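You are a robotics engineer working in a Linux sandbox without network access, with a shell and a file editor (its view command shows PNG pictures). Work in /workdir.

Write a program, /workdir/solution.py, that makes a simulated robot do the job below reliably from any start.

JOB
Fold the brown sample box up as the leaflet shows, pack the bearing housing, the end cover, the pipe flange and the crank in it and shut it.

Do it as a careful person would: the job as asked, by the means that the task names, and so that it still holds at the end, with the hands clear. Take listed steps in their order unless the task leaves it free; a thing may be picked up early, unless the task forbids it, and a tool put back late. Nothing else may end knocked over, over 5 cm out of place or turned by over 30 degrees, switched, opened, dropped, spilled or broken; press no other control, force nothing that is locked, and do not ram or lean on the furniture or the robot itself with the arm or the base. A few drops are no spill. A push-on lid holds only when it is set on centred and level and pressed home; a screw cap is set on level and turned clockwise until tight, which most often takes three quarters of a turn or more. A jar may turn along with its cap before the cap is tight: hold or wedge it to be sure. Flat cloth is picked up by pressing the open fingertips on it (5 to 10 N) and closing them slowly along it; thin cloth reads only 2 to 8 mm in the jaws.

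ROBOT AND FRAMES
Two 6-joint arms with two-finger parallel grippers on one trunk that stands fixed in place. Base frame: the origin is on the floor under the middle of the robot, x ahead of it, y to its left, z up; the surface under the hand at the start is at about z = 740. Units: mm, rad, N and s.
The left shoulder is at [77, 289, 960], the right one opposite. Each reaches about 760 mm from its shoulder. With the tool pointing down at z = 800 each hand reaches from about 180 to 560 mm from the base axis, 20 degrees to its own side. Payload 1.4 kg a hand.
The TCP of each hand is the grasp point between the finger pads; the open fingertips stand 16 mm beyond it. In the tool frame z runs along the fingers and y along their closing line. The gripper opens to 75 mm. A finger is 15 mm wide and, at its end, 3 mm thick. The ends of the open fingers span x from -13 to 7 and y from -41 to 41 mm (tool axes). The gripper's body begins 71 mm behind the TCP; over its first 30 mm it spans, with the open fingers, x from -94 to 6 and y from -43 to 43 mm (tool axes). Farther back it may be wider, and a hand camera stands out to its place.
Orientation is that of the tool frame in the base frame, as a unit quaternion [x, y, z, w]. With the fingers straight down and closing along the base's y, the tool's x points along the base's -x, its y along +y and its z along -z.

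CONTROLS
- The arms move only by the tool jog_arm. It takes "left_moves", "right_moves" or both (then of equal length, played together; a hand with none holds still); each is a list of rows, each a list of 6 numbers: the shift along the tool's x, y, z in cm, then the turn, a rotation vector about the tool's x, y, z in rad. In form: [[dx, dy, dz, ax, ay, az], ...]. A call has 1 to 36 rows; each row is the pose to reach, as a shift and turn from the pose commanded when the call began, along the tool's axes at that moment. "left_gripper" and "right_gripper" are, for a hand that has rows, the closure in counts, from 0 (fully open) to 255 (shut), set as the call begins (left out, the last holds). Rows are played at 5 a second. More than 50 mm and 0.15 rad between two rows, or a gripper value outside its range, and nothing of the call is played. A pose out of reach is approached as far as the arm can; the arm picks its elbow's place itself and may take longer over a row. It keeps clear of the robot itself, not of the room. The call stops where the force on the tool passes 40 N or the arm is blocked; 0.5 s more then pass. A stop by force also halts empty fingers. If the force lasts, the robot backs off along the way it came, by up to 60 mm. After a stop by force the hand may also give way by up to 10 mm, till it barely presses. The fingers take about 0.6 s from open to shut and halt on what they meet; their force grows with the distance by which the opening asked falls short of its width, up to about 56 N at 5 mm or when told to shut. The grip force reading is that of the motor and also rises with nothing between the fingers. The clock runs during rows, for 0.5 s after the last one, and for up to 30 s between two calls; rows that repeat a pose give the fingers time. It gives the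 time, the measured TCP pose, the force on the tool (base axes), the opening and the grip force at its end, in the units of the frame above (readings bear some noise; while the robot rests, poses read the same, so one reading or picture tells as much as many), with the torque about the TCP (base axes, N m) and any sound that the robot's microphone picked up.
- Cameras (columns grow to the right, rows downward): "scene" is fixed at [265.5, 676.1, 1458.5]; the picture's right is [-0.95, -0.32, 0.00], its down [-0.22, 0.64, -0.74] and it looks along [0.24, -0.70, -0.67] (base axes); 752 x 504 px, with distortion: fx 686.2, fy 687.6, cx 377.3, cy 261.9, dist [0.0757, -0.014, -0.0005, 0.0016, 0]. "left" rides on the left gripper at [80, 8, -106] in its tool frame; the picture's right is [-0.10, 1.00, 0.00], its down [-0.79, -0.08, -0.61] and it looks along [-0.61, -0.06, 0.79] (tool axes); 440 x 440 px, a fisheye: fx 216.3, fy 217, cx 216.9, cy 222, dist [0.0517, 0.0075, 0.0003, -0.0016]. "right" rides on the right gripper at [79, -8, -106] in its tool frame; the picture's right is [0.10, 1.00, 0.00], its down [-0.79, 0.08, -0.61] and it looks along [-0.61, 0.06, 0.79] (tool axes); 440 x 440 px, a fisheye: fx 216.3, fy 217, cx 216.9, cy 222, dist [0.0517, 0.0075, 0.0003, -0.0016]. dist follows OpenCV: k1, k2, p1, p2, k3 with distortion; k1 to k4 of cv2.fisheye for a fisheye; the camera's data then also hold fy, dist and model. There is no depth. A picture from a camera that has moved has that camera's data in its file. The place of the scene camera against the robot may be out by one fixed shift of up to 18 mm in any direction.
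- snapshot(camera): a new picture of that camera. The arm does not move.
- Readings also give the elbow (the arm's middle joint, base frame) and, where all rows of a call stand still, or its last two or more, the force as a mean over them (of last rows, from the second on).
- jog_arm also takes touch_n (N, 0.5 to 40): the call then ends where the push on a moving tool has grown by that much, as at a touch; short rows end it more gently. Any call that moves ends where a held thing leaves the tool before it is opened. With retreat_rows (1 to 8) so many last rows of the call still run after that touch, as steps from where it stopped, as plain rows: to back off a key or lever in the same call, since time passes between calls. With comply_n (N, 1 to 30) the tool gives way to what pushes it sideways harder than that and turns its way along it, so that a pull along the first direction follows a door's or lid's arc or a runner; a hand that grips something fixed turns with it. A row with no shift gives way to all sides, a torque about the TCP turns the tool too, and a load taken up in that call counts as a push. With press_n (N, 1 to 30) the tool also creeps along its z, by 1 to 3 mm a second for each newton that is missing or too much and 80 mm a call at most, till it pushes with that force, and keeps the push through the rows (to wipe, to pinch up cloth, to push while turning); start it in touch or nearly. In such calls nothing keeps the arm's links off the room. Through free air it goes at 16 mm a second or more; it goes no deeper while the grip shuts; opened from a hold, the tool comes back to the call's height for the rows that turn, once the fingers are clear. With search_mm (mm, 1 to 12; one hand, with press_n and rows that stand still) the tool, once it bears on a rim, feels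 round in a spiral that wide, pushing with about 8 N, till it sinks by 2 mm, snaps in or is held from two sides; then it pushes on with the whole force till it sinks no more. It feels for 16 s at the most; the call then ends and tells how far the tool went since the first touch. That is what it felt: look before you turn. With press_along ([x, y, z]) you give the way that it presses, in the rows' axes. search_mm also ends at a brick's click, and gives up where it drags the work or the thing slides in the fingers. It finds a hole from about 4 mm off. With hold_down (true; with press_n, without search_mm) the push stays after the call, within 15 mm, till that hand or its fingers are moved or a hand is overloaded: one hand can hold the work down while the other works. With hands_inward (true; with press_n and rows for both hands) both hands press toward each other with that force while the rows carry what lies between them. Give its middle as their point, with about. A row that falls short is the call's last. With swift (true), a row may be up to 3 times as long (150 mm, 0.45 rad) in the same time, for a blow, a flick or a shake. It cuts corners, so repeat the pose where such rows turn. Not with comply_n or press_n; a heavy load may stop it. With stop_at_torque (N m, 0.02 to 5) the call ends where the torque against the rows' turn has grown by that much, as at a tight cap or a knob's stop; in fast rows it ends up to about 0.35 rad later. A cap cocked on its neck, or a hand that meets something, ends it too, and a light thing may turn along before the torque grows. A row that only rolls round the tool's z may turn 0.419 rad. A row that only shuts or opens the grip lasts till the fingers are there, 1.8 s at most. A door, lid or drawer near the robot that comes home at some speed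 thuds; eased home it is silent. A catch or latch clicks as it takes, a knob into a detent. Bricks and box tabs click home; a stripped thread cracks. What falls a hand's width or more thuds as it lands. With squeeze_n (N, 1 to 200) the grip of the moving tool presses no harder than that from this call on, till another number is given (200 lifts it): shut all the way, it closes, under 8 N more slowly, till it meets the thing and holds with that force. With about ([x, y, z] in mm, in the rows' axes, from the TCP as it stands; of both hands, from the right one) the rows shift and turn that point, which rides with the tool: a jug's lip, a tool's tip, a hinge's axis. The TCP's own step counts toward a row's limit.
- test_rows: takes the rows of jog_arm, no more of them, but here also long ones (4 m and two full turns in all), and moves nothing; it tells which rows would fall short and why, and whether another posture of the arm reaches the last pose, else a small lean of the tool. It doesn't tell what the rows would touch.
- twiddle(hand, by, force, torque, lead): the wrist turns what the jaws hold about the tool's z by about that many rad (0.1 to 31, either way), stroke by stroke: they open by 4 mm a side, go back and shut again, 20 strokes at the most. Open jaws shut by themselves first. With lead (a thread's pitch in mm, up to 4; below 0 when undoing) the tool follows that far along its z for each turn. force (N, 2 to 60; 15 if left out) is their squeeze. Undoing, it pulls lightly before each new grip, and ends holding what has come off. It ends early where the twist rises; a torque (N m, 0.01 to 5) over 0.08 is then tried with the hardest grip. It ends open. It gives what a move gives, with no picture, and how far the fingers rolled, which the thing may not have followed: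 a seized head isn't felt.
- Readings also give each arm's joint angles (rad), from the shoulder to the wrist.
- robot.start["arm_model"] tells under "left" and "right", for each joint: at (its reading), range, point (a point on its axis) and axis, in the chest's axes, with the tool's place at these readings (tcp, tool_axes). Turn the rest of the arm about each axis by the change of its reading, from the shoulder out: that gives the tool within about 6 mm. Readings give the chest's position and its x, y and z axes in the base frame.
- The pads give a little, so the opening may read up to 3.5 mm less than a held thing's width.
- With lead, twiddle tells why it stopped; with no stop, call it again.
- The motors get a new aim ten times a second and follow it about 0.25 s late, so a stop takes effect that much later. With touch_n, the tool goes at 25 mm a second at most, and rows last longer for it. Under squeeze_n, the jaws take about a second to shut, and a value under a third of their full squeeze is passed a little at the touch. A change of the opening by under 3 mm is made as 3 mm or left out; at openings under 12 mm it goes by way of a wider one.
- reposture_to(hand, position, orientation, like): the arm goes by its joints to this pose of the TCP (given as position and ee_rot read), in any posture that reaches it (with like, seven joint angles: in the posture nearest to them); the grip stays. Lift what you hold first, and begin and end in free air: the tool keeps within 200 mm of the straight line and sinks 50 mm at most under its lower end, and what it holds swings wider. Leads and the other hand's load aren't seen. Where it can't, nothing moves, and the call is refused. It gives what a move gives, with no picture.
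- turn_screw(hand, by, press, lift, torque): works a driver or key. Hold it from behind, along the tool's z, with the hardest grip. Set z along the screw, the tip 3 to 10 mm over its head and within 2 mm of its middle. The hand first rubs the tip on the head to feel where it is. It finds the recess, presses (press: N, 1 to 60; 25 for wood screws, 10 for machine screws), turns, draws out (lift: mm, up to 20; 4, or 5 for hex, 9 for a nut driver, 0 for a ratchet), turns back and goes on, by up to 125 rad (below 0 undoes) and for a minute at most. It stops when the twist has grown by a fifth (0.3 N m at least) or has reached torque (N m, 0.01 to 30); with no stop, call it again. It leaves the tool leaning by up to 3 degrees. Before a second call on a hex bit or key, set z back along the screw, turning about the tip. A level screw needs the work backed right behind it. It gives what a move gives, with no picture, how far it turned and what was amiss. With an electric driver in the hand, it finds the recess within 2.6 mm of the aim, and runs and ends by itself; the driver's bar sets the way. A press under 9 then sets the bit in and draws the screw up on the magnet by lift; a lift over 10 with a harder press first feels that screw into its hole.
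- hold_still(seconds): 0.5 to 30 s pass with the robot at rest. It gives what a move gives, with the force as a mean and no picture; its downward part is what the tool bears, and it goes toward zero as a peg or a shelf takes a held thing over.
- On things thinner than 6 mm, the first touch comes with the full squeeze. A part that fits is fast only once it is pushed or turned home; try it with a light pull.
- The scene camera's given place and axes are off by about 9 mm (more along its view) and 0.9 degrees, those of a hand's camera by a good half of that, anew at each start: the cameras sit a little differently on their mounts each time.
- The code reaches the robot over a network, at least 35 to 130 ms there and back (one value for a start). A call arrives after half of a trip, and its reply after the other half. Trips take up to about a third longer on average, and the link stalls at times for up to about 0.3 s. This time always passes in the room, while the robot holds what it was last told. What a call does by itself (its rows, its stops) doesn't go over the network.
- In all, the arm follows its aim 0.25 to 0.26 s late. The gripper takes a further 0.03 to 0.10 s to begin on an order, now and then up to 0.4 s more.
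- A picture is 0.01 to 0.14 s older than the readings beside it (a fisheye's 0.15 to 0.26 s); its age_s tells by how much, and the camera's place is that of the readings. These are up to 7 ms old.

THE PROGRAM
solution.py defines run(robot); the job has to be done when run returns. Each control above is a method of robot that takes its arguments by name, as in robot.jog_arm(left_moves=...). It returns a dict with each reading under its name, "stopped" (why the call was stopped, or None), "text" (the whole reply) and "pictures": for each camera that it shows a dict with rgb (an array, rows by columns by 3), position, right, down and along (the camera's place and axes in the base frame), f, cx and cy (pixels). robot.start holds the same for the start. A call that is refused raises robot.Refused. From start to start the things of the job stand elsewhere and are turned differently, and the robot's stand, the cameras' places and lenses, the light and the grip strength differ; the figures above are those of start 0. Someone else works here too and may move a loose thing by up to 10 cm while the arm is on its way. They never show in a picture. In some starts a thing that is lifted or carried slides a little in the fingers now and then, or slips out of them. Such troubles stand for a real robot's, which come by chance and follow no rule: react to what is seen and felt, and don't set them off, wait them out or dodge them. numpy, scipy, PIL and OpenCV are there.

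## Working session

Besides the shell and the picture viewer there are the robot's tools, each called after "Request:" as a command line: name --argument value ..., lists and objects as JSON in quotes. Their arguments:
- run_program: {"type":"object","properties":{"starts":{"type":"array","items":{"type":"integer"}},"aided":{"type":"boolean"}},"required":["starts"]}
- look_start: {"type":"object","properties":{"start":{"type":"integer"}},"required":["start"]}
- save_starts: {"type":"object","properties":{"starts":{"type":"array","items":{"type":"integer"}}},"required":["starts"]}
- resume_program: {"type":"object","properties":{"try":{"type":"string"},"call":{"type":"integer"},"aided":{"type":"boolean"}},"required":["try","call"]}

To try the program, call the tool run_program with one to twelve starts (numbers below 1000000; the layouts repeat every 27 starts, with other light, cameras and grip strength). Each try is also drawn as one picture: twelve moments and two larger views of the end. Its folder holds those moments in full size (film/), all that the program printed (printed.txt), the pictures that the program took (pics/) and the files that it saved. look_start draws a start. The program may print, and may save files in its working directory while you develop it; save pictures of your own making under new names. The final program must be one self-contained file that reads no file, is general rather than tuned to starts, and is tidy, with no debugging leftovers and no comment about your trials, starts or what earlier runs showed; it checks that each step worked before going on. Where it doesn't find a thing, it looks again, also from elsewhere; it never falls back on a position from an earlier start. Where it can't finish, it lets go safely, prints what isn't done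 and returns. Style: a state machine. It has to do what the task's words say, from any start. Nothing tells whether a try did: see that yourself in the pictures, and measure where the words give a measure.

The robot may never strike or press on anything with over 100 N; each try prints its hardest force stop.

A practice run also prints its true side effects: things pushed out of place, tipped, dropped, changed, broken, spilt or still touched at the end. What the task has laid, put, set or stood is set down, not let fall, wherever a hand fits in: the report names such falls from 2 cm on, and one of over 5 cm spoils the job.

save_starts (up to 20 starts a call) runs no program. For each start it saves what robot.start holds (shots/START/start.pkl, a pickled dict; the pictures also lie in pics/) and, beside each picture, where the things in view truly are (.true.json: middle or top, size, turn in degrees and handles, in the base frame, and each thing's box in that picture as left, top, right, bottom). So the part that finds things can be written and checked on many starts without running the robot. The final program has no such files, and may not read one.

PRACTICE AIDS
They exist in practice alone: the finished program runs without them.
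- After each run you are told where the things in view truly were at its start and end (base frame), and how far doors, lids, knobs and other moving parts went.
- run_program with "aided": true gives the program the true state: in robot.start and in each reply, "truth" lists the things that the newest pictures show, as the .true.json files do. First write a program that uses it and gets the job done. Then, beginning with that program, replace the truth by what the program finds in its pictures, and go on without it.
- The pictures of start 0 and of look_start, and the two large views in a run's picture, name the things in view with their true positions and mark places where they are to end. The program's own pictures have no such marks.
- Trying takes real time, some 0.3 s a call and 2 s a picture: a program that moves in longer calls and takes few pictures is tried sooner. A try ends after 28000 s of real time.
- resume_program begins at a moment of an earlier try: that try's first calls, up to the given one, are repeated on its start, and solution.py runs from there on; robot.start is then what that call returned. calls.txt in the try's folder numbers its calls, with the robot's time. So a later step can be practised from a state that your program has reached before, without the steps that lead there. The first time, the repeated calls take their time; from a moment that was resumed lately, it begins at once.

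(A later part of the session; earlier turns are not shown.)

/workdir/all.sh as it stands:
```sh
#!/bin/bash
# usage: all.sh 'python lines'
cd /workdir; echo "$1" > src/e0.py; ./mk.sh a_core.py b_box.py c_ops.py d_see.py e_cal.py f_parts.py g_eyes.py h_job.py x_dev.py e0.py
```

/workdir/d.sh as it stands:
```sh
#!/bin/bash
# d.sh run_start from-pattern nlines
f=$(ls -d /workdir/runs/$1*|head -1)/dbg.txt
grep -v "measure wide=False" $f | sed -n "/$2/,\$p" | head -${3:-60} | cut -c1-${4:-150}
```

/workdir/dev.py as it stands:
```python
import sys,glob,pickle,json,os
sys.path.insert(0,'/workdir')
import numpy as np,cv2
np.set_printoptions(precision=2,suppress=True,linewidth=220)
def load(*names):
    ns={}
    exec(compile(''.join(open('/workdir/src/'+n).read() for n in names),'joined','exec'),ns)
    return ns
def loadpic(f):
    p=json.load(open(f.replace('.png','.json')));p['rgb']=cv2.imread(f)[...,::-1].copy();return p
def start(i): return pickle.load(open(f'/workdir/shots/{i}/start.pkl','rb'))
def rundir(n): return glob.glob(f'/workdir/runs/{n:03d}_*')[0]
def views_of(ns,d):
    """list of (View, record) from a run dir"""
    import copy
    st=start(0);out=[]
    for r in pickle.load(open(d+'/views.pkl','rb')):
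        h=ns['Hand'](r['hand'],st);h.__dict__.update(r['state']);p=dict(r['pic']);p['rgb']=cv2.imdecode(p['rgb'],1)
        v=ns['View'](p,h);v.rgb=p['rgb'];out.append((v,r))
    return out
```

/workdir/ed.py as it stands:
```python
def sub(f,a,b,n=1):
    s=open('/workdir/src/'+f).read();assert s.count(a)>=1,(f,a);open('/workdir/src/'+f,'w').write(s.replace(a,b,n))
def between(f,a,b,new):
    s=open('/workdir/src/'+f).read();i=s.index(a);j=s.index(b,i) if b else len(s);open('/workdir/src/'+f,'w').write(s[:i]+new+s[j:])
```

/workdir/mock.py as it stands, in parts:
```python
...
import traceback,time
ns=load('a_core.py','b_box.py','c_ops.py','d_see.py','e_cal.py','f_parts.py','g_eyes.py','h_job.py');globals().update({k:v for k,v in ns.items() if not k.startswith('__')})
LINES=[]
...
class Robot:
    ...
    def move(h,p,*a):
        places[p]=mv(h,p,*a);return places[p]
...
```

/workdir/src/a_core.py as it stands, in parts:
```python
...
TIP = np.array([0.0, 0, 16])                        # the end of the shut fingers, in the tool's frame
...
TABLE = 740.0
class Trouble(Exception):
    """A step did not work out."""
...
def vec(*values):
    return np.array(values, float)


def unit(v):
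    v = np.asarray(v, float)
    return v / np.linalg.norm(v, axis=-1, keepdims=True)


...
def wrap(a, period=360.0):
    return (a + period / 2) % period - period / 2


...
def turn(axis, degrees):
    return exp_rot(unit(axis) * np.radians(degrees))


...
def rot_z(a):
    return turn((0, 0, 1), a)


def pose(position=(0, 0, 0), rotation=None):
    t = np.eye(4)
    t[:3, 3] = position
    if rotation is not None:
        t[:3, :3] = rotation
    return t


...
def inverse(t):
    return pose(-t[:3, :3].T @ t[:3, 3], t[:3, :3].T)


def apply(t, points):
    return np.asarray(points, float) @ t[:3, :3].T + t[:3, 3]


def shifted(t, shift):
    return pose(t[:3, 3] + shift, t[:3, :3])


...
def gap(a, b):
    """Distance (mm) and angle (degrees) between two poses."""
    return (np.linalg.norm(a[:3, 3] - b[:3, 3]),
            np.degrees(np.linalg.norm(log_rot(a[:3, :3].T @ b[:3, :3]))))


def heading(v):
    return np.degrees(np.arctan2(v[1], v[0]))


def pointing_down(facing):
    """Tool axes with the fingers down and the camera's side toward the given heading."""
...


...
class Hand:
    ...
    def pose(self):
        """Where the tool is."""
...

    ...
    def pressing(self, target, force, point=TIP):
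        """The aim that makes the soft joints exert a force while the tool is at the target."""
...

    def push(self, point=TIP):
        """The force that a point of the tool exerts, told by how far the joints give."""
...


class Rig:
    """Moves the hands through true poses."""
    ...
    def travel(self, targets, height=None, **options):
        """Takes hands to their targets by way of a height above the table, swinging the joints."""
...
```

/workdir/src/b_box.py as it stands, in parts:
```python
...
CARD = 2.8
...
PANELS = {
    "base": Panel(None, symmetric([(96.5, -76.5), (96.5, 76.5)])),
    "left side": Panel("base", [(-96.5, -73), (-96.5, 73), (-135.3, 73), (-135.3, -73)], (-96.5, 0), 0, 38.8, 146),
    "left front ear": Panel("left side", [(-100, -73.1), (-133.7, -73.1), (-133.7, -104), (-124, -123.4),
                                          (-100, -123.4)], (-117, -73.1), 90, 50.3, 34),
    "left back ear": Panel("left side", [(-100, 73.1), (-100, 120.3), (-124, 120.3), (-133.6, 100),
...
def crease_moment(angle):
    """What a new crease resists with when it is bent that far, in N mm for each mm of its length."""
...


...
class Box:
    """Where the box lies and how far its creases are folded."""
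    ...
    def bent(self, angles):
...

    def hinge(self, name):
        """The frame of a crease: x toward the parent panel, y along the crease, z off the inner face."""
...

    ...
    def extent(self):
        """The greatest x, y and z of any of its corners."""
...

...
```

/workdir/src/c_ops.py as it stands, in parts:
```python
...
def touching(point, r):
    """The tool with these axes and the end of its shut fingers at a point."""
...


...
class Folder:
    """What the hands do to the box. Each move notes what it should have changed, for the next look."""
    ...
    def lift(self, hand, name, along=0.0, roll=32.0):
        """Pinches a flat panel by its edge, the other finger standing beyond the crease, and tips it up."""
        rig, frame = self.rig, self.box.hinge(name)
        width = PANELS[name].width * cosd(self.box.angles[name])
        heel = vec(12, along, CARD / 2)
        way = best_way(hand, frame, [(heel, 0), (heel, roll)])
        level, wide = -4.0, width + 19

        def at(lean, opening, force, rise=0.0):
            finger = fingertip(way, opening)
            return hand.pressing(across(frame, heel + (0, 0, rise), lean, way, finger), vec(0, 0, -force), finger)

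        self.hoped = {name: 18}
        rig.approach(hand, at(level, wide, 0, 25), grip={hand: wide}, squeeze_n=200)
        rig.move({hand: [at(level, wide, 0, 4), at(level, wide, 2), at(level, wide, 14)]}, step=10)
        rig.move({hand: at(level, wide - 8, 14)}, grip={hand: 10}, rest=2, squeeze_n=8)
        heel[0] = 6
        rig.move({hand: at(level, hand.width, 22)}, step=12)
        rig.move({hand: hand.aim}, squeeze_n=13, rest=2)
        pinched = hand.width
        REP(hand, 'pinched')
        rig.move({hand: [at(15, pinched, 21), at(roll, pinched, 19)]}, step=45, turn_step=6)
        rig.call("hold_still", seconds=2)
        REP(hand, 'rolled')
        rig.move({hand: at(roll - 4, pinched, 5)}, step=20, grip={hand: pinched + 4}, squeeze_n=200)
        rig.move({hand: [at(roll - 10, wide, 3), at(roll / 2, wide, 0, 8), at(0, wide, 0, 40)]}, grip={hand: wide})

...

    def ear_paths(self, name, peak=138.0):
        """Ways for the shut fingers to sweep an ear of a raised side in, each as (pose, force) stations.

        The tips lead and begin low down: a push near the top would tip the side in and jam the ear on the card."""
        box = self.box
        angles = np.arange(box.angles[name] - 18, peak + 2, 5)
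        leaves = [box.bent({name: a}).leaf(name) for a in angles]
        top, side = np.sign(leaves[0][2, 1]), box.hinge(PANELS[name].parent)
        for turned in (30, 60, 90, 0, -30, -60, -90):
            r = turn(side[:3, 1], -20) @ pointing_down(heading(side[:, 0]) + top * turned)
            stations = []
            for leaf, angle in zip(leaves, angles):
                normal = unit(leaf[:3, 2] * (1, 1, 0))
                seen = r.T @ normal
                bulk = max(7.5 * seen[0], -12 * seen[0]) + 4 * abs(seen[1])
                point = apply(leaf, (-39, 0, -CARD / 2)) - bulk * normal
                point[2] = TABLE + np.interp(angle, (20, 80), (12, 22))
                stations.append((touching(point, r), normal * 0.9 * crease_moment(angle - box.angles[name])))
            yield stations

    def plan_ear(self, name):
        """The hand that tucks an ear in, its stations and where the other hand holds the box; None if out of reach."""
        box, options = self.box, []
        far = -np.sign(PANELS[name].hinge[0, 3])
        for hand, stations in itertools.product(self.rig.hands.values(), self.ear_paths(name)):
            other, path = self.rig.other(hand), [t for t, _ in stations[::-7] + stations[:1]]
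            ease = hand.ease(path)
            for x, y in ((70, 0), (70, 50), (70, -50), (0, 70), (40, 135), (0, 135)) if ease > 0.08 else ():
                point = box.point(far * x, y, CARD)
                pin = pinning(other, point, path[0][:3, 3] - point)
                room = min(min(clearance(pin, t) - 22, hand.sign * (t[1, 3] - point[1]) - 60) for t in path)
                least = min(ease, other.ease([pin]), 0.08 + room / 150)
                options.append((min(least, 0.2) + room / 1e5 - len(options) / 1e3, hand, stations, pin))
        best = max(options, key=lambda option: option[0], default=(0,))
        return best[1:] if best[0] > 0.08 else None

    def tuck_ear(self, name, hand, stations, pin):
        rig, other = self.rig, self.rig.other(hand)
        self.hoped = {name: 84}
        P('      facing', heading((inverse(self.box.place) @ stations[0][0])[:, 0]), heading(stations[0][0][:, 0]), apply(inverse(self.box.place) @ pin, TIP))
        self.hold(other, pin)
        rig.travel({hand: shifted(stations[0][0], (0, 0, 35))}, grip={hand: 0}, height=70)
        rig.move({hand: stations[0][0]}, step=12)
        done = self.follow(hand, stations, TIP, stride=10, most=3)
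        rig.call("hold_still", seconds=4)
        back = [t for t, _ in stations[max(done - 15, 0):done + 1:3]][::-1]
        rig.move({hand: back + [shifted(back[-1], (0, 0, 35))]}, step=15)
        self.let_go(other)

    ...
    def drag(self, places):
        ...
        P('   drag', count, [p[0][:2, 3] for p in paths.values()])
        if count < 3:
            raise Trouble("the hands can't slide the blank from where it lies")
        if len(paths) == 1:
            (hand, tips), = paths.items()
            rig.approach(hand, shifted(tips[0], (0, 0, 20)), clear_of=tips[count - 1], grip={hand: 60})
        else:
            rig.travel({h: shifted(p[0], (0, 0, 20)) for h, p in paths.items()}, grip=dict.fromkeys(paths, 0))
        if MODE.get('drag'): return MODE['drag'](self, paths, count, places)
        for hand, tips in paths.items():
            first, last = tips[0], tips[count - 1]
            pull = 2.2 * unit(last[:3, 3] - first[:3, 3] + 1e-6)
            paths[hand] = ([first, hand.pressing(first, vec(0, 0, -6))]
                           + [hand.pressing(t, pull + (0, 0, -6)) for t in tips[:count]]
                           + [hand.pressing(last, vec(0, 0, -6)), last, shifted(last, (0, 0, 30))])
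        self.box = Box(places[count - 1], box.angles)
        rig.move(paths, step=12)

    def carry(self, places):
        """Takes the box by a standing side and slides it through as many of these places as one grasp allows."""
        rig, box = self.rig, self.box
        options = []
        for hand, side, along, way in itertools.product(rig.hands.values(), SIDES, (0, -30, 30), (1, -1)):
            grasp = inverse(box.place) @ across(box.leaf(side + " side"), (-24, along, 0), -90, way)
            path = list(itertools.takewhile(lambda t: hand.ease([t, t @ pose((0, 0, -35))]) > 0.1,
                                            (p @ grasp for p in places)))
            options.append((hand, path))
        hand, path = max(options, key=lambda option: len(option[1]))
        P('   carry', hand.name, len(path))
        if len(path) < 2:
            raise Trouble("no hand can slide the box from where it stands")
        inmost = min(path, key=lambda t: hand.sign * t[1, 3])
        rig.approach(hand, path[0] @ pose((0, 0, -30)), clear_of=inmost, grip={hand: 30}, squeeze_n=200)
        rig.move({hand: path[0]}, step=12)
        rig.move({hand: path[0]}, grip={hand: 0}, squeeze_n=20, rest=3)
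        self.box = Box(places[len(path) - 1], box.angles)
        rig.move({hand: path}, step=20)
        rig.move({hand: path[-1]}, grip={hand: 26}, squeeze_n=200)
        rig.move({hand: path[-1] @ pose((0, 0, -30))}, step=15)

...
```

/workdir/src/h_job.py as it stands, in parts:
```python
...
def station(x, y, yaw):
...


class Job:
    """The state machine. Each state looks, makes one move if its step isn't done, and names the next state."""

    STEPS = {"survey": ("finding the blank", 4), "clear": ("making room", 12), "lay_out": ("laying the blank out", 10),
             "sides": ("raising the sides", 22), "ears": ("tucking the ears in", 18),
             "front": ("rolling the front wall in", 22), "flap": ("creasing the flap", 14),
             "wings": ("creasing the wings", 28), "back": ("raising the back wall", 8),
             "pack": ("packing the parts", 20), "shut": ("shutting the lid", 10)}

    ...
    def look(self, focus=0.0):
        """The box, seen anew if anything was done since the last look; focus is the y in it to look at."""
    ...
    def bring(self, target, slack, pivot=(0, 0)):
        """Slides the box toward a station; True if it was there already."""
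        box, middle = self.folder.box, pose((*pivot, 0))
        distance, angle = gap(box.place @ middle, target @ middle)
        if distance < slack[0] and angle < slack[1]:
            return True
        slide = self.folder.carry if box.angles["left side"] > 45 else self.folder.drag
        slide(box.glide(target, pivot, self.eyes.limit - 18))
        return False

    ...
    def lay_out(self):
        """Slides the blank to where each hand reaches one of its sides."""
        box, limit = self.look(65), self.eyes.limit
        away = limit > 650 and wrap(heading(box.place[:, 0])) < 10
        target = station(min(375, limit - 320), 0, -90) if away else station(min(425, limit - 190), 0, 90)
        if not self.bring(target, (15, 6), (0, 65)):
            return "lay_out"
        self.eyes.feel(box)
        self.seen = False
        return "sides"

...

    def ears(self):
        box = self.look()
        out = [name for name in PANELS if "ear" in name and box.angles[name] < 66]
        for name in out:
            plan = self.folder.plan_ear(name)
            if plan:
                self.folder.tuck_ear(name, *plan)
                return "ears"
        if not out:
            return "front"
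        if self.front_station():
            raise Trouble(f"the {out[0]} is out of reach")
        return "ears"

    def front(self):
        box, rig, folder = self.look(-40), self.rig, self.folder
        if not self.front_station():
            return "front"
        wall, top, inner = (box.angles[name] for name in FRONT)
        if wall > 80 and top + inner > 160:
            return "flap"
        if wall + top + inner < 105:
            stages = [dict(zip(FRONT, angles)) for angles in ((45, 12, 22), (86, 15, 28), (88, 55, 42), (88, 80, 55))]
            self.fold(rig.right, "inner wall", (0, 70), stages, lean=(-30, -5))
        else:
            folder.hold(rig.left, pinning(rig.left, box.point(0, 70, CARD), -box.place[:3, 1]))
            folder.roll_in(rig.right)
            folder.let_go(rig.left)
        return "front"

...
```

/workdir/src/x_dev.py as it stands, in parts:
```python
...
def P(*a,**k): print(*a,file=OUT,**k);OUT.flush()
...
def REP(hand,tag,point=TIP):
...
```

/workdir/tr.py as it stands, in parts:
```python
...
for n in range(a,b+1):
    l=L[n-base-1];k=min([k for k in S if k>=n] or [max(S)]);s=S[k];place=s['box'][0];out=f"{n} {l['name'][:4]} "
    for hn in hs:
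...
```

```bash
cd /workdir && sed -i "s/k=min(\[k for k in S if k>=n\] or \[max(S)\])/k=min([k for k in S if k>n+2] or [max(S)])/" tr.py; python3 tr.py 059 181 211 left; python3 -c "
from dev import *
L=pickle.load(open('runs/059_start3/log.pkl','rb'))
for n in range(181,193):
    for t in L[n-179]['r'].get('truth',[]):
        if t['name']=='brown sample box' or 'left front ear' in t['name']: print(n,t['centre'],t.get('yaw'),t.get('now'),end=' ')
    print()
"
```

```text
181 jog_ l [-137.9  -80.8   48.6] aim [-137.8  -83.2   47. ] z[34.  0.] F[ 1.4  0.1 -2. ] w0 RS82 LF-43 RB-44 LS82 RF-44 LB-44 
182 jog_ l [-138.   -81.1   13.6] aim [-137.8  -83.2   12. ] z[34.  0.] F[ 1.6  0.1 -2.2] w0  
183 jog_ l [-112.7 -112.5   11.9] aim [-112.9 -113.4   13.8] z[35. -2.] F[-1.3  0.   2.1] w0 LF-9 
184 jog_ l [ -75.1 -102.1   18.8] aim [-71.1 -98.6  20.7] z[35.  1.] F[ 1.3  0.4 -0.8] w0 LF51 LS83 
185 jog_ l [ -69.8 -100.3   17.3] aim [-60.8 -81.   21. ] z[31. -7.] F[ 1.1  2.  -1.1] w0 LF55 LS93 
186 jog_ l [-70.8 -90.2  17.8] aim [-50.  -41.9  31.3] z[31. -5.] F[ 3.1  5.5 -2.7] w0 LF57 
187 jog_ l [-72.8 -79.6  17.3] aim [-57.4 -33.   27.1] z[30. -4.] F[ 2.   5.4 -2.3] w0 LF60 
188 jog_ l [-78.3 -65.2  17.6] aim [-70.2 -25.3  21.9] z[29. -3.] F[ 1.   4.8 -2. ] w0 LF64 
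189 jog_ l [-78.  -64.8  17.7] aim [-70.2 -25.3  21.9] z[29. -4.] F[ 1.3  4.9 -2.5] w0  
190 jog_ l [-78.6 -63.6  17.3] aim [-70.2 -25.3  21.9] z[29. -4.] F[ 1.5  4.8 -2.9] w0  
191 hold l [-69.  -90.5  17.4] aim [-66.6 -52.   21.9] z[29.  1.] F[ 0.7  4.8 -2.8] w0  
192 jog_ l [ -56.4 -125.7   51.1] aim [ -54.7 -123.7   53.4] z[33.  5.] F[-0.3  0.   0.9] w0 LF31 
193 jog_ l [ -56.4 -125.7   51.1] aim [ -54.7 -123.7   53.4] z[33.  5.] F[-0.3  0.   0.9] w0  
194 jog_ l [-175.5  -29.6  170.8] aim [-175.5  -29.1  170. ] z[ 0. -0.] F[-0.1  0.1 -0.4] w0  
195 snap l [-175.5  -29.6  170.8] aim [-175.5  -29.1  170. ] z[ 0. -0.] F[-0.1  0.1 -0.4] w0  
196 snap l [-175.5  -29.6  170.8] aim [-175.5  -29.1  170. ] z[ 0. -0.] F[-0.1  0.1 -0.4] w0  
197 jog_ l [-259.8 -104.1  160.8] aim [-261.1 -106.1  160. ] z[ 0. -0.] F[-0.1  0.  -0.8] w0  
198 jog_ l [-259.8 -104.7  160.4] aim [-261.1 -106.1  160. ] z[ 0. -0.] F[-0.1  0.1 -0.5] w0  
199 jog_ l [ -97.8 -112.    49.2] aim [ -97.7 -113.2   47. ] z[34.  1.] F[ 0.8 -0.1 -1.1] w0  
200 jog_ l [ -97.8 -112.1   13.8] aim [ -97.7 -113.2   12. ] z[34.  1.] F[ 0.7 -0.2 -0.9] w0  
201 jog_ l [-67.5 -95.9  22.8] aim [-57.8 -84.   26.6] z[35.  0.] F[ 3.3  1.2 -2.7] w0 LF60 
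202 jog_ l [-69.8 -96.   22.2] aim [-56.5 -59.5  23.5] z[30. -9.] F[ 4.6  4.1 -5.6] w0  
203 jog_ l [-70.1 -88.1  22.2] aim [-54.1 -34.1  29.8] z[30. -6.] F[ 4.6  6.3 -5.6] w0  
204 jog_ l [-71.  -83.2  21.5] aim [-59.8 -29.4  27. ] z[29. -7.] F[ 3.2  6.4 -4.3] w0  
205 jog_ l [-72.1 -76.7  21.6] aim [-67.  -25.8  24. ] z[30. -7.] F[ 1.8  6.4 -3.9] w0 LF62 
206 jog_ l [-73.1 -70.8  21.7] aim [-69.7 -23.4  23.3] z[30. -6.] F[ 1.5  6.  -3.7] w0 LF63 
207 jog_ l [-72.9 -70.3  21.5] aim [-69.7 -23.4  23.3] z[30. -6.] F[ 1.3  5.9 -3.5] w0  
208 jog_ l [-73.5 -69.8  21.7] aim [-69.7 -23.4  23.3] z[30. -6.] F[ 1.6  5.8 -4. ] w0  
209 hold l [-69.4 -90.8  21.9] aim [-71.3 -47.2  23.3] z[31. -1.] F[ 1.   5.7 -4.1] w0  
210 jog_ l [ -68.2 -133.3   47.5] aim [ -66.9 -130.4   50.8] z[33.  4.] F[-0.9 -0.2  2. ] w0 LF31 
211 jog_ l [ -68.  -132.5   47.9] aim [ -66.9 -130.4   50.8] z[33.  4.] F[-0.8 -0.2  1.9] w0  
181 [380.0, -10.0, 741.0] -86.0 None 181 [282.0, 99.0, 759.0] None -43.4 
182 [380.0, -10.0, 741.0] -86.0 None 182 [282.0, 99.0, 759.0] None -43.4 
183 [380.0, -10.0, 741.0] -86.0 None 183 [277.0, 86.0, 760.0] None -8.6 
184 [380.0, -10.0, 741.0] -86.0 None 184 [287.0, 64.0, 763.0] None 50.8 
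185 [380.0, -10.0, 741.0] -86.0 None 185 [288.0, 60.0, 760.0] None 54.6 
186 [385.0, -11.0, 741.0] -88.0 None 186 [296.0, 61.0, 760.0] None 57.2 
187 [390.0, -13.0, 741.0] -91.0 None 187 [306.0, 63.0, 760.0] None 60.4 
188 [397.0, -13.0, 741.0] -94.0 None 188 [319.0, 67.0, 760.0] None 64.4 
189 [397.0, -13.0, 741.0] -94.0 None 189 [319.0, 67.0, 760.0] None 64.6 
190 [398.0, -13.0, 741.0] -94.0 None 190 [320.0, 67.0, 760.0] None 64.6 
191 [398.0, -13.0, 741.0] -95.0 None 191 [321.0, 67.0, 760.0] None 64.9 
192 [398.0, -13.0, 741.0] -95.0 None 192 [311.0, 78.0, 760.0] None 30.9 
```

```bash
cd /workdir && python3 - <<'EOF'
from ed import *
between('c_ops.py','    def ear_paths(','    def plan_ear(','''    def ear_paths(self, name, peak=138.0):
        """Ways for the shut fingers to sweep an ear of a raised side in, each as (pose, force) stations.

        The tips lead, low down, and rise as they go; else they would tip the side in and jam the ear on the card."""
        box = self.box
        angles = np.arange(box.angles[name] - 18, peak + 2, 5)
        leaves = [box.bent({name: a}).leaf(name) for a in angles]
        top, side = np.sign(leaves[0][2, 1]), box.hinge(PANELS[name].parent)
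        for turned, lean in itertools.product((90, 75, 105, 60, 120, 135), (18, 8)):
            r = turn(side[:3, 1], -lean) @ pointing_down(heading(side[:, 0]) + top * turned)
            stations = []
            for leaf, angle in zip(leaves, angles):
                normal = unit(leaf[:3, 2] * (1, 1, 0))
                seen = r.T @ normal
                bulk = max(7.5 * seen[0], -15 * seen[0]) + 4 * abs(seen[1])
                point = apply(leaf, (-38, 0, -CARD / 2)) - bulk * normal
                point[2] = TABLE + np.interp(angle, (-30, 90), (11, 24))
                stations.append((touching(point, r), normal * 0.9 * crease_moment(angle - box.angles[name])))
            yield stations

''')
sub('c_ops.py','stride=10, most=3)','stride=7, most=1.5)')
sub('c_ops.py',"- len(options) / 1e3","- len(options) / 5e3")
sub('c_ops.py','''        rig.travel({hand: shifted(stations[0][0], (0, 0, 35))}, grip={hand: 0}, height=70)
        rig.move({hand: stations[0][0]}, step=12)
''','''        side = PANELS[name].parent
        if self.box.angles[side] > 87:
            frame, r = self.box.hinge(side), stations[0][0][:3, :3]
            along = np.clip(apply(inverse(frame), stations[0][0][:3, 3])[1], -35, 35)
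            inside, against = (touching(apply(frame, (x, along, 28)), r) for x in (24, 4))
            rig.travel({hand: inside}, grip={hand: 0}, height=70)
            rig.move({hand: [hand.pressing(against, -1.5 * frame[:3, 0])] * 2 + [inside]}, step=8)
            self.hoped[side] = 84
        rig.travel({hand: shifted(stations[0][0], (0, 0, 35))}, grip={hand: 0}, height=70)
        rig.move({hand: stations[0][0]}, step=12)
''')
EOF
for i in 3 10 11 1; do python3 mock.py $i | grep -E "facing|TROUB|None|carry" | head -7; done
```

```text
3 ears [1, 5, 2, 5, 19, 0, 0, 0, 0, 0, 0] 247 404 ['  TROUBLE ears the left front ear is out of reach']
      facing -90.0 -180.0 [70.   0.   2.8]
      facing -90.00000000000001 180.0 [-70.    0.    2.8]
   carry right 13
      facing 90.0 90.0 [-40.  135.    2.8]
  TROUBLE ears the left front ear is out of reach
  TROUBLE ears the left front ear is out of reach
10 ears [1, 5, 2, 5, 19, 0, 0, 0, 0, 0, 0] 247 405 ['  TROUBLE ears the left front ear is out of reach']
      facing -90.0 -180.0 [70.   0.   2.8]
      facing -90.00000000000001 180.0 [-70.    0.    2.8]
   carry right 13
      facing 90.0 90.0 [-40.  135.    2.8]
  TROUBLE ears the left front ear is out of reach
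  TROUBLE ears the left front ear is out of reach
11 None [1, 5, 2, 5, 5, 6, 3, 7, 2, 6, 3] 396 769 []
      facing 75.70333449508887 165.70333449508888 [70.  -0.   2.8]
      facing -133.5630005995731 -43.563000599573094 [70.   0.   2.8]
      facing 104.29666550491115 -165.70333449508888 [-70.   -0.    2.8]
      facing -46.43699940042692 43.56300059957308 [-70.    0.    2.8]
   carry right 12
   carry left 13
1 ears [1, 3, 4, 5, 19, 0, 0, 0, 0, 0, 0] 229 384 ['  TROUBLE ears the left back ear is out of reach']
      facing 90.0 180.0 [70.  -0.   2.8]
      facing 90.00000000000001 -180.0 [-70.   -0.    2.8]
   carry right 12
   carry left 13
  TROUBLE ears the left back ear is out of reach
  TROUBLE ears the left back ear is out of reach
```

```bash
cd /workdir && cat > t_ear.py <<'EOF'
from dev import *
ns=load('a_core.py','b_box.py','c_ops.py');globals().update({k:v for k,v in ns.items() if not k.startswith('__')})
class R: start=start(3)
g=Rig(R);f=Folder(g);E=[n for n in PANELS if 'ear' in n];print(E)
for yaw,xs,y in eval(sys.argv[1]):
  for x in xs:
    f.box=Box(pose((x,y,740),rot_z(yaw)),{'left side':82,'right side':82,**dict.fromkeys(E,-42)});o=[]
    for n in E:
        p=f.plan_ear(n)
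        if p:
            t=inverse(f.box.place)@p[1][0][0];side=f.box.hinge(PANELS[n].parent)
            o.append(f'{p[0].name[0]}{abs(wrap(heading(p[1][0][0][:,0])-heading(side[:,0]))):.0f}/{np.degrees(np.arccos(-t[2,2])):.0f}')
        else: o.append('-')
    print(yaw,x,y,o)
EOF
python3 t_ear.py "[(-90,(340,375,400,420),0),(90,(375,390,410,425),0),(60,(390,420),-50),(45,(390,420),-50)]" & python3 t_ear.py "[(0,(380,395,410,425),-105),(-20,(380,400,420),-90),(-45,(380,400,420),-60),(20,(380,400,420),-90)]" > v/o.txt; wait; cat v/o.txt
```

```text
['left front ear', 'left back ear', 'right front ear', 'right back ear']
-90 340 0 ['-', 'l90/18', '-', 'r90/18']
-90 375 0 ['-', 'l90/18', '-', 'r90/18']
-90 400 0 ['l134/18', 'l90/18', 'r134/18', 'r90/18']
-90 420 0 ['l134/18', 'l90/18', 'r134/18', 'r90/18']
90 375 0 ['r90/18', '-', 'l90/18', '-']
90 390 0 ['r90/18', '-', 'l90/18', '-']
90 410 0 ['r90/18', 'r134/18', 'l90/18', 'l134/18']
90 425 0 ['r76/18', 'r134/18', 'l76/18', 'l134/18']
60 390 -50 ['r90/18', '-', '-', '-']
60 420 -50 ['r90/18', 'r135/8', '-', '-']
45 390 -50 ['r90/18', '-', '-', '-']
45 420 -50 ['r90/18', 'r134/18', '-', '-']
['left front ear', 'left back ear', 'right front ear', 'right back ear']
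0 380 -105 ['-', '-', 'r90/8', '-']
0 395 -105 ['r105/8', 'l135/8', 'r90/8', '-']
0 410 -105 ['r104/18', 'l135/8', 'r90/8', '-']
0 425 -105 ['r104/18', 'l134/18', '-', '-']
-20 380 -90 ['-', 'l104/18', 'r76/18', '-']
-20 400 -90 ['-', 'l104/18', 'r60/8', '-']
-20 420 -90 ['r135/8', 'l104/18', 'r75/8', '-']
-45 380 -60 ['-', 'l90/18', '-', '-']
-45 400 -60 ['-', 'l90/18', '-', '-']
-45 420 -60 ['l134/18', 'l90/18', '-', '-']
20 380 -90 ['r90/18', '-', '-', '-']
20 400 -90 ['r90/18', '-', '-', 'l60/8']
20 420 -90 ['r90/18', 'r105/8', '-', '-']
```

```bash
cd /workdir && python3 - <<'EOF'
from ed import *
sub('c_ops.py','def ear_paths(self, name, peak=138.0):','def ear_paths(self, box, name, peak=138.0):')
sub('c_ops.py','''on the card."""
        box = self.box
        angles''','''on the card."""
        angles''')
sub('c_ops.py','def plan_ear(self, name):','def plan_ear(self, box, name):')
sub('c_ops.py','box, options = self.box, []\n        far','options = []\n        far')
sub('c_ops.py','self.ear_paths(name)','self.ear_paths(box, name)')
between('h_job.py','    def ears(self):','    def front(self):','''    def ears(self):
        box, folder = self.look(), self.folder
        out = [name for name in PANELS if "ear" in name and box.angles[name] < 66]
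        if not out:
            return "front"
        for name in out:
            plan = folder.plan_ear(box, name)
            if plan:
                folder.tuck_ear(name, *plan)
                return "ears"
        for target in sorted(EAR_STATIONS, key=lambda target: gap(box.place, target)[1]):
            there = Box(target, box.angles)
            if there.extent()[0] < self.eyes.limit and folder.plan_ear(there, out[0]):
                if not self.bring(target, (5, 2)):
                    return "ears"
        raise Trouble(f"the {out[0]} is out of reach")

''')
sub('h_job.py','''class Job:''','''EAR_STATIONS = (station(415, 0, -90), station(415, 0, 90), station(404, -105, 0), station(412, -90, 20),
                station(390, -90, -20))


class Job:''')
sub('h_job.py','self.eyes.limit - 18))','max(self.eyes.limit - 18, Box(target, box.angles).extent()[0])))')
EOF
sed -i 's/f.plan_ear(n)/f.plan_ear(f.box,n)/' t_ear.py
(for i in 3 10; do python3 mock.py $i | grep -E "facing|TROUB|None|carry" | head -8; done) > v/o.txt &  python3 mock.py 1 | grep -E "facing|TROUB|None|carry" | head -12; wait; cat v/o.txt; ./all.sh "
MODE['resume']=('057_start3',178)
def stop(j):
    b=j.folder.box
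    return j.passes['ears']>8 or j.passes['flap']>0 or j.passes['front']>10 or (j.passes['ears']>3 and b.angles['left back ear']<60)
MODE['stop']=stop
"
```

```text
1 None [1, 3, 4, 5, 6, 6, 3, 7, 2, 6, 3] 390 753 []
      facing 90.0 180.0 [70.  -0.   2.8]
      facing 90.00000000000001 -180.0 [-70.   -0.    2.8]
   carry left 13
      facing -133.5630005995731 -43.563000599573094 [70.   0.   2.8]
      facing -46.43699940042692 43.56300059957308 [-70.    0.    2.8]
   carry right 12
   carry left 13
   carry right 8
   carry right 13
   carry left 13
3 None [1, 5, 2, 5, 6, 5, 3, 7, 2, 6, 3] 395 745 []
      facing -90.0 -180.0 [70.   0.   2.8]
      facing -90.00000000000001 180.0 [-70.    0.    2.8]
   carry left 13
      facing 133.5630005995731 43.563000599573094 [70.  -0.   2.8]
      facing 46.4369994004269 -43.563000599573094 [-70.   -0.    2.8]
   carry right 13
   carry right 8
10 None [1, 5, 2, 5, 6, 5, 3, 7, 2, 6, 3] 396 743 []
      facing -90.0 -180.0 [70.   0.   2.8]
      facing -90.00000000000001 180.0 [-70.    0.    2.8]
   carry right 13
      facing 104.86050969257487 104.86050969257487 [ 40.  135.    2.8]
      facing 90.0 90.0 [-40.  135.    2.8]
   carry left 13
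   carry right 8
```

Request:
resume_program --try "057_start3" --call 178 --aided true

```text
start 3: the program ran to its end; ended at 667 s after 196 calls; force stops 0; side effects: none; picture: runs/060_start3/film.png
truly, at the start (base frame, mm): brown sample box middle [411.0, -25.0, 741.0], turned -83.0 degrees; bearing housing middle [277.0, 190.0, 751.0], turned -87.0 degrees; brown sample box inside top [413.0, -25.0, 743.0], turned -83.0 degrees; end cover middle [433.0, 278.0, 751.0], turned 3.0 degrees; pipe flange middle [459.0, -294.0, 752.0], turned -11.0 degrees; crank middle [296.0, -242.0, 751.0], turned 163.0 degrees; brown sample box right front ear middle [330.0, -153.0, 741.0], turned to 0.0 degrees (shut 90.0, open 0.0); brown sample box wall top middle [293.0, -40.0, 741.0], turned to 0.0 degrees (shut 90.0, open 0.0); brown sample box inner wall middle [271.0, -43.0, 741.0], turned to 0.0 degrees (shut 90.0, open 0.0); brown sample box front wall middle [316.0, -38.0, 741.0], turned to -0.0 degrees (shut 90.0, open 0.0); brown sample box right side middle [426.0, -140.0, 741.0], turned to 0.0 degrees (shut 90.0, open 0.0); brown sample box left front ear middle [299.0, 77.0, 741.0], turned to 0.0 degrees (shut 90.0, open 0.0); brown sample box left side middle [396.0, 90.0, 741.0], turned to 0.0 degrees (shut 90.0, open 0.0); brown sample box right back ear middle [521.0, -127.0, 741.0], turned to 0.0 degrees (shut 90.0, open 0.0); brown sample box back wall middle [507.0, -12.0, 741.0], turned to -0.0 degrees (shut 90.0, open 0.0); brown sample box left back ear middle [491.0, 102.0, 741.0], turned to 0.0 degrees (shut 90.0, open 0.0)
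truly, at the end (base frame, mm): brown sample box middle [385.0, -107.0, 741.0], turned -2.0 degrees; bearing housing middle [391.0, 381.0, 751.0], turned -13.0 degrees; brown sample box inside top [385.0, -105.0, 743.0], turned -2.0 degrees; end cover middle [486.0, 380.0, 751.0], turned -42.0 degrees; pipe flange middle [480.0, -394.0, 752.0], turned 93.0 degrees; crank middle [381.0, -395.0, 751.0], turned -137.0 degrees; brown sample box back wall middle [387.0, -10.0, 742.0], turned to 0.1 degrees (shut 90.0, open 0.0); brown sample box inner wall middle [382.0, -194.0, 795.0], turned to 13.6 degrees (shut 90.0, open 0.0); brown sample box wall top middle [382.0, -206.0, 776.0], turned to 57.5 degrees (shut 90.0, open 0.0); brown sample box left back ear middle [313.0, -30.0, 761.0], turned to 87.0 degrees (shut 90.0, open 0.0); brown sample box right back ear middle [461.0, -36.0, 761.0], turned to 91.4 degrees (shut 90.0, open 0.0); brown sample box front wall middle [382.0, -195.0, 757.0], turned to 52.3 degrees (shut 90.0, open 0.0); brown sample box left front ear middle [310.0, -179.0, 761.0], turned to 87.3 degrees (shut 90.0, open 0.0); brown sample box lid middle [390.0, 80.0, 742.0], turned to -0.1 degrees (shut 90.0, open 0.0); brown sample box right front ear middle [454.0, -183.0, 761.0], turned to 87.6 degrees (shut 90.0, open 0.0); brown sample box left side middle [288.0, -104.0, 761.0], turned to 90.6 degrees (shut 90.0, open 0.0)
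truly, parts that move: brown sample box right front ear turns from 90 (shut) to 0 (open) degrees: 0 at the start, -43.5 to 151.5 on the way, 87.6 at the end; brown sample box wall top turns from 90 (shut) to 0 (open) degrees: 0 at the start, 0 to 98.8 on the way, 57.5 at the end; brown sample box inner wall turns from 90 (shut) to 0 (open) degrees: 0 at the start, -1.4 to 28.8 on the way, 13.6 at the end; brown sample box front wall turns from 90 (shut) to 0 (open) degrees: -0 at the start, -0.4 to 90.7 on the way, 52.3 at the end; brown sample box right side turns from 90 (shut) to 0 (open) degrees: 0 at the start, 0 to 90.8 on the way, 90.8 at the end; brown sample box left front ear turns from 90 (shut) to 0 (open) degrees: 0 at the start, -43.4 to 139.9 on the way, 87.3 at the end; brown sample box left side turns from 90 (shut) to 0 (open) degrees: 0 at the start, 0 to 92.5 on the way, 90.6 at the end; brown sample box right back ear turns from 90 (shut) to 0 (open) degrees: 0 at the start, -43.7 to 159.5 on the way, 91.4 at the end
```

```bash
cd /workdir; ./d.sh 060 "ears #1" 150
```

```text
178 t=0 ears #1
   > tuck_ear left back ear left
      facing -90.00000000000001 -175.5592426054327 [70.  -0.   2.8]
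      188 l follow 40/40 extra -1.1 [-72.4  52.8  21.5] F [-0.2 -0.9 -0.2] w 0.0
191 t=336 ears #2
    seen (379,-5,-85.1) LS86 RS80 LF-43 RF-42 LB86 RB-43
    true (380,-7,-85.4) LS86 RS82 LF-43 RF-40 LB88 RB-43
   > tuck_ear right back ear right
      facing -89.99999999999999 -175.1463381877237 [-70.   -0.    2.8]
      204 r follow 40/40 extra -1.9 [73.7 46.9 20.2] F [ 0.3 -0.6  0.8] w 0.0
207 t=366 ears #3
    seen (379,-6,-85.1) LS83 RS84 LF-44 RF-41 LB85 RB92
    true (380,-6,-85.0) LS82 RS85 LF-43 RF-40 LB88 RB92
   carry left 13
216 t=381 ears #4
    seen (410,-2,-91.2) LS82 RS85 LF-43 RF-41 LB84 RB91
    true (410,-2,-91.3) LS82 RS85 LF-43 RF-40 LB88 RB92
   > tuck_ear left front ear left
      facing 133.56300059957306 42.412481193441074 [70.   0.   2.8]
      229 l follow 39/40 extra 0.5 [-74.1 -58.5  25.3] F [ 0.3  3.  -2.6] w 0.0
232 t=414 ears #5
    seen (412,-2,-92.3) LS89 RS85 LF80 RF-40 LB85 RB90
    true (413,-2,-92.2) LS91 RS85 LF80 RF-40 LB88 RB92
   > tuck_ear right front ear right
      facing 46.43699940042692 -45.88364350331163 [-70.    0.    2.8]
      245 r follow 39/39 extra -0.7 [ 70.1 -53.1  24.6] F [ 0.   1.  -1.4] w 0.0
248 t=451 ears #6
    seen (412,-2,-92.4) LS90 RS88 LF79 RF105 LB85 RB91
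    true (413,-2,-92.2) LS91 RS90 LF80 RF88 LB88 RB92
    OFF {'RF': 17} [1.  0.2]
    FIXED ['right front ear']
251 t=458 front #1
   carry right 13
257 t=473 front #2
    seen (385,-105,-1.3) LS90 RS86 LF80 RF86 LB85 RB92
    true (385,-105,-1.0) LS91 RS89 LF80 RF88 LB88 RB92
   > lift right inner wall
      265 r pinched [  -0.5 -140.9   -1. ] F [ -0.   -2.  -20.9] w 44.9
      267 r rolled [   0.1 -133.2   12.2] F [  0.3  -1.4 -17. ] w 38.8
269 t=493 front #3
    seen (385,-105,-1.1) LS90 RS85 LF80 RF86 LB85 RB92 I2
    true (385,-106,-1.4) LS91 RS89 LF80 RF87 LB88 RB92 T5
   > lift right inner wall
      277 r pinched [  -1.2 -141.6   -1.4] F [ -0.1  -2.  -20.6] w 46.2
      279 r rolled [  -0.7 -133.7   12.2] F [  0.4  -1.4 -17. ] w 40.0
281 t=513 front #4
    seen (385,-105,-1.1) LS91 RS85 LF80 RF85 LB85 RB93 I6
    true (385,-106,-1.0) LS91 RS89 LF80 RF87 LB88 RB92 T8
    OFF {'T': -8, 'I': 7} [0.4 0.1]
   > lift right inner wall
      289 r pinched [   0.3 -141.4   -0.9] F [ -0.1  -1.8 -21. ] w 44.4
      291 r rolled [  -0.2 -133.4   11.8] F [  0.5  -1.2 -16.8] w 38.8
293 t=532 front #5
    seen (384,-106,-1.1) LS90 RS85 LF80 RF85 LB85 RB92 I7
    true (385,-106,-1.4) LS91 RS89 LF80 RF87 LB88 RB92 T8
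    OFF {'T': -8, 'I': 9} [0.3 0.3]
   > lift right inner wall
      301 r pinched [   0.2 -141.4   -1.1] F [ -0.1  -1.8 -20.9] w 43.5
      303 r rolled [   0.2 -134.1   12.3] F [  0.5  -1.1 -17. ] w 39.3
305 t=551 front #6
    seen (384,-108,-1.1) LS90 RS85 LF80 RF86 LB85 RB93 I9
    true (384,-108,-1.4) LS91 RS89 LF80 RF87 LB88 RB92 T10
    OFF {'T': -10, 'I': 10} [0.2 0.3]
    FIXED ['wall top', 'inner wall']
   > lift right inner wall
      313 r pinched [  -0.5 -136.     2.5] F [  0.2  -3.  -20.3] w 50.2
      315 r rolled [   1.  -117.7    5.4] F [  0.5  -3.3 -15.9] w 9.5
317 t=571 front #7
    seen (385,-109,-1.1) LS91 RS85 LF80 RF85 LB84 RB93 T10
    true (385,-110,-1.0) LS91 RS89 LF80 RF87 LB87 RB92 T13
   > lift right inner wall
      325 r pinched [  -0.3 -135.2    2.6] F [  0.2  -3.2 -20.3] w 51.0
      327 r rolled [  -0.7 -128.3   14.5] F [  0.7  -1.9 -16.7] w 38.9
329 t=591 front #8
    seen (385,-107,-1.0) LS91 RS86 LF80 RF85 LB85 RB93 T10 I2
    true (385,-107,-1.0) LS91 RS90 LF79 RF87 LB87 RB92 T14
   > lift right inner wall
      337 r pinched [  -0.5 -135.4    2.5] F [  0.1  -3.  -20.1] w 49.1
      339 r rolled [  -0.7 -127.8   14.8] F [  0.7  -2.  -17. ] w 38.8
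341 t=610 front #9
    seen (385,-104,-1.1) LS91 RS86 LF80 RF86 LB85 RB94 T10 I2
    true (385,-104,-1.4) LS91 RS90 LF79 RF87 LB87 RB92 T14
   > lift right inner wall
      349 r pinched [   0.3 -136.1    3. ] F [  0.1  -2.8 -20.4] w 48.8
      351 r rolled [   0.1 -126.6   15.1] F [  0.6  -2.2 -17.3] w 39.8
353 t=631 front #10
    seen (386,-101,-1.2) LS91 RS86 LF79 RF86 LB85 RB94 T11 I5
    true (386,-101,-1.0) LS91 RS90 LF79 RF87 LB87 RB91 T17
    OFF {'T': -6, 'I': 5} [0.6 0.2]
   > sweep right inner wall
      371 r follow 68/69 extra 2.1 [ -0.1 -50.   26.4] F [ -0.1  -1.  -10.8] w 23.8
      372 r peak [88.  77.8 53.9] [ -0.1 -50.   26.4] F [ -0.1  -1.  -10.8] w 24.0
halted
END front [1, 5, 2, 6, 6, 11, 0, 0, 0, 0, 0] calls 196 clock 666.5 real 496
```

```bash
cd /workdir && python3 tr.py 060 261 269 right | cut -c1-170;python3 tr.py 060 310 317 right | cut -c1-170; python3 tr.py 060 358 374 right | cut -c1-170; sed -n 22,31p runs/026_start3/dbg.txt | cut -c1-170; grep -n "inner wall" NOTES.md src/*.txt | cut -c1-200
```

```text
261 jog_ r [   0.1 -139.4   26.5] aim [  -0.  -138.3   25.9] z[0. 7.] F[-0.1  0.3 -0.3] w56 LF80 RF88 RS89 LS91 
262 jog_ r [  -0.8 -141.9   -0.7] aim [  -9.  -151.5  -22.8] z[0. 4.] F[ -0.1  -1.  -13.2] w56  
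263 jog_ r [  -0.3 -139.4   -0.8] aim [  -9.  -146.7  -22.6] z[0. 5.] F[ -0.1  -0.8 -13.2] w45 RB92 
264 jog_ r [   0.  -140.8   -1.1] aim [ -14.6 -157.6  -35.3] z[0. 5.] F[ -0.   -2.  -20.9] w45  
265 jog_ r [  -0.5 -140.9   -1. ] aim [ -14.6 -157.6  -35.3] z[0. 5.] F[ -0.   -2.  -20.9] w45  
266 jog_ r [   0.1 -133.2   12.2] aim [   2.9 -114.   -33.2] z[  0. -51.] F[  0.3  -1.4 -17. ] w39 I15 T21 
267 hold r [  -0.3 -133.4   12.2] aim [   2.6 -114.2  -33.2] z[  0. -51.] F[  0.3  -1.4 -17. ] w39  
268 jog_ r [  -0.3 -140.9   14.7] aim [  -0.  -131.9    1.5] z[  1. -50.] F[-0.6  0.5 -5.4] w48 I-1 T5 
269 jog_ r [  -0.8 -143.6   41.8] aim [  -0.5 -144.5   42.8] z[ 0. -1.] F[-0.   0.1  0.7] w55  
310 jog_ r [   0.2 -136.8    3.6] aim [  -7.4 -143.9  -18.7] z[  0. -10.] F[  0.   -1.9 -13.2] w55 I-1 T10 LF80 RF87 RS89 LS91 RB92 
311 jog_ r [  -0.6 -133.5    2.9] aim [  -7.3 -139.1  -19.3] z[  0. -10.] F[ -0.   -1.6 -12.9] w50  
312 jog_ r [  -0.4 -136.3    2.6] aim [ -12.1 -149.2  -31. ] z[  0. -10.] F[  0.2  -2.9 -20.3] w50  
313 jog_ r [  -0.5 -136.     2.5] aim [ -12.1 -149.2  -31. ] z[  0. -10.] F[  0.2  -3.  -20.3] w50  
314 jog_ r [  -0.4 -125.8   14.6] aim [   6.8 -105.8  -39.3] z[  0. -63.] F[  0.5  -2.7 -17.5] w41 T13 LB87 
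315 hold r [   0.3 -116.3    5.4] aim [   6.2 -104.5  -39.3] z[  1. -61.] F[  0.5  -3.3 -15.9] w10  
316 jog_ r [  -0.4 -134.7   20.8] aim [   0.7 -128.     3.7] z[  0. -63.] F[-0.  -0.8 -6.7] w54  
317 jog_ r [  -1.2 -135.5   46.3] aim [  -0.7 -135.5   47.1] z[  0. -18.] F[-0.1  0.1  0.4] w54  
358 jog_ r [ -70.9 -270.1  157.7] aim [ -69.9 -269.3  160. ] z[-0. -0.] F[0.  0.3 1.8] w0 RB91 LB87 RS90 LS91 RF87 LF79 
359 jog_ r [   1.2 -154.4   35.8] aim [  -0.  -153.2   34.5] z[ 1. 50.] F[-0.2  0.5 -0.6] w24 T17 
360 jog_ r [  -0.9 -140.    10.9] aim [  -2.8 -127.4   14.7] z[ 0. 52.] F[-0.3  3.4 -1.4] w24 I1 T19 
361 jog_ r [  -1.7 -130.6   38.6] aim [  -1.3 -120.7   44.1] z[-0. 52.] F[-0.1  2.2  0.1] w24 I4 B4 T26 F7 
362 jog_ r [  -0.8 -116.6   60. ] aim [  -1.2 -101.2   66.5] z[ 1. 50.] F[-0.3  3.7 -0.4] w24 I7 B6 T35 F12 
363 jog_ r [ -0.5 -98.2  70.1] aim [ -0.8 -82.6  77.8] z[ 0. 50.] F[-0.2  3.7 -0.2] w24 I9 B4 T40 F34 LF81 
364 jog_ r [ -0.9 -69.5  74.7] aim [ -0.7 -60.2  80.3] z[ 0. 49.] F[-0.4  1.8  0.5] w24 I6 B2 T32 F68 LF86 
365 jog_ r [ -0.7 -46.   68.4] aim [ -1.6 -41.5  66.1] z[ 1. 39.] F[-0.4  1.5 -1.4] w24 B0 T31 F91 LF90 RF90 
366 jog_ r [ -0.4 -37.9  59.8] aim [ -1.6 -32.3  50. ] z[ 0. 29.] F[-0.1  2.6 -5.7] w24 I11 T48 
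367 jog_ r [ -0.8 -32.7  48.1] aim [ -2.4 -31.3  36.8] z[ 0. 23.] F[-0.1  1.6 -5.6] w24 T72 LS88 
368 jog_ r [ -0.3 -33.6  35. ] aim [ -3.9 -37.3  21.2] z[ 0. 16.] F[-0.2  0.5 -6.5] w24 T97 LS90 
369 jog_ r [ -0.6 -35.1  30.6] aim [ -4.9 -43.3   8.7] z[-0. 11.] F[  0.2   0.2 -10.5] w24 I19 T99 
370 jog_ r [  0.6 -37.5  29.2] aim [ -6.4 -47.4   6.3] z[ 0. 10.] F[ -0.1  -0.1 -11.1] w24 I23 
371 jog_ r [ -0.1 -38.   27.5] aim [ -7.3 -49.8   5. ] z[0. 9.] F[ -0.1  -0.4 -10.7] w24 I28 
372 hold r [ -0.1 -38.   27.5] aim [ -7.3 -49.8   5. ] z[0. 9.] F[ -0.1  -0.4 -10.7] w24  
373 jog_ r [  -2.7 -104.8  100.7] aim [  -0.  -104.4  103.9] z[-1. 49.] F[ 0.2 -0.5  1.5] w24 I14 T58 F52 LF87 
374 jog_ r [  -2.3 -104.7  100.6] aim [  -0.  -104.4  103.9] z[-1. 49.] F[ 0.1 -0.5  1.5] w24 RF88 
94 ear done r [ 78. -97.  60.]  F [-0.2 -0.2  1. ] w0 g38 | RF=81 | [381.  -9.] -86.2 
103 ear r [77. 61. 24.] err[ 3.4  6.7 -1.2] F [ 0.4 -1.6  0.2] w0 g38 | RB=138 RS=92 | [381.  -9.] -86.4 
104 ear done r [79. 96. 53.]  F [0.1 0.2 2.1] w0 g38 | RB=80 RS=89 | [381.  -9.] -86.4 
carry right 13
111 carried r [ 98. -29.  27.]  F [ 0.2  0.1 -0.1] w2 g23 |  | [402. -55.] -1.5 
113 released r [ 94. -30.  50.]  F [0.7 0.8 1.1] w26 g0 |  | [402. -55.] -1.5 
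off (np.float64(1.8520629058873144), np.float64(1.5053282890472592))
122 rolled r [  -2. -136.   11.]  F [  0.3   0.2 -17. ] w34 g14 | I=33 T=6 LS=83 | [402. -57.] -1.4 
124 lifted r [  -1. -143.   41.]  F [ 0.2 -0.1  0.9] w53 g0 | I=13 T=-1 | [401. -53.] -1.5 
131 follow 8/8/70 extra 0.0 r [   0. -146.   27.] err[ 0.3  0.9 -0.9] F [-0.1  2.8  1.2] w25 g1 | I=23 T=7 F=10 | [401. -53.] -1.5 
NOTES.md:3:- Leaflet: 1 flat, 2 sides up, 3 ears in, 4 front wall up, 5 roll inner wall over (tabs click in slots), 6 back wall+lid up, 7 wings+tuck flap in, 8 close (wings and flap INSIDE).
src/c_ops_r52.txt:180:        """Turns the curled inner wall down behind the front wall and squeezes its tabs home."""
src/c_ops_r52.txt:184:        chain = ("front wall", "wall top", "inner wall")
src/c_ops_r52.txt:194:            leaf = local @ box.bent(dict(zip(chain, angles))).leaf("inner wall")
```

```bash
cd /workdir && python3 - <<'EOF'
from ed import *
between('c_ops.py',"        if MODE.get('drag')",'    def carry(','''        self.box = Box(places[count - 1], box.angles)
        down, lasts = vec(0, 0, -5), {hand: tips[count - 1] for hand, tips in paths.items()}
        pulls = {h: 2.5 * unit(np.gradient([t[:3, 3] for t in p[:count]], axis=0) + 1e-6) for h, p in paths.items()}
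        rig.move({h: [p[0], h.pressing(p[0], down)] + [h.pressing(t, down + pull) for t, pull in zip(p, pulls[h])]
                  for h, p in paths.items()}, step=12)
        for _ in range(2):
            P('      lag', [apply(t, TIP) - apply(h.pose, TIP) for h, t in lasts.items()], [h.push() for h in lasts])
            rig.move({h: shifted(h.aim, (apply(t, TIP) - apply(h.pose, TIP)) * (1, 1, 0)) for h, t in lasts.items()},
                     step=8)
        P('      lag', [apply(t, TIP) - apply(h.pose, TIP) for h, t in lasts.items()], [h.push() for h in lasts])
        rig.move({h: [h.pose, shifted(h.pose, (0, 0, 30))] for h in lasts}, step=12)

''')
sub('c_ops.py','''        heel[0] = 6
        rig.move({hand: at(level, hand.width, 22)}, step=12)
''','''        heel[0] = min(6, PANELS[PANELS[name].parent].width / 2 - 1.5 if name == "inner wall" else 6)
        if name == "inner wall" and hand.width > width + 3.5:
            rig.move({hand: at(level, hand.width, 7)}, step=12)
            rig.move({hand: at(level, width + 1.5, 7)}, grip={hand: width + 1}, squeeze_n=200, rest=1)
            rig.move({hand: hand.aim}, grip={hand: 10}, squeeze_n=4)
            REP(hand, 'narrowed')
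        rig.move({hand: at(level, hand.width, 22)}, step=12)
''')
sub('c_ops.py','''min(6, PANELS[PANELS[name].parent].width / 2 - 1.5 if name == "inner wall" else 6)''','''2 if name == "inner wall" else 6''')
sub('c_ops.py','''heel = vec(12, along, CARD / 2)''','''heel = vec(8 if name == "inner wall" else 12, along, CARD / 2)''')
sub('c_ops.py','''level, wide = -4.0, width + 19''','''level, wide = -4.0, width + heel[0] + 7''')
sub('h_job.py','self.bring(target, (15, 6), (0, 65))','self.bring(target, (18, 9), (0, 65))')
EOF
./all.sh "
def stop(j):
    return j.passes['ears']>9 or j.passes['front']>13
MODE['stop']=stop
"
```

```text
(no output)
```

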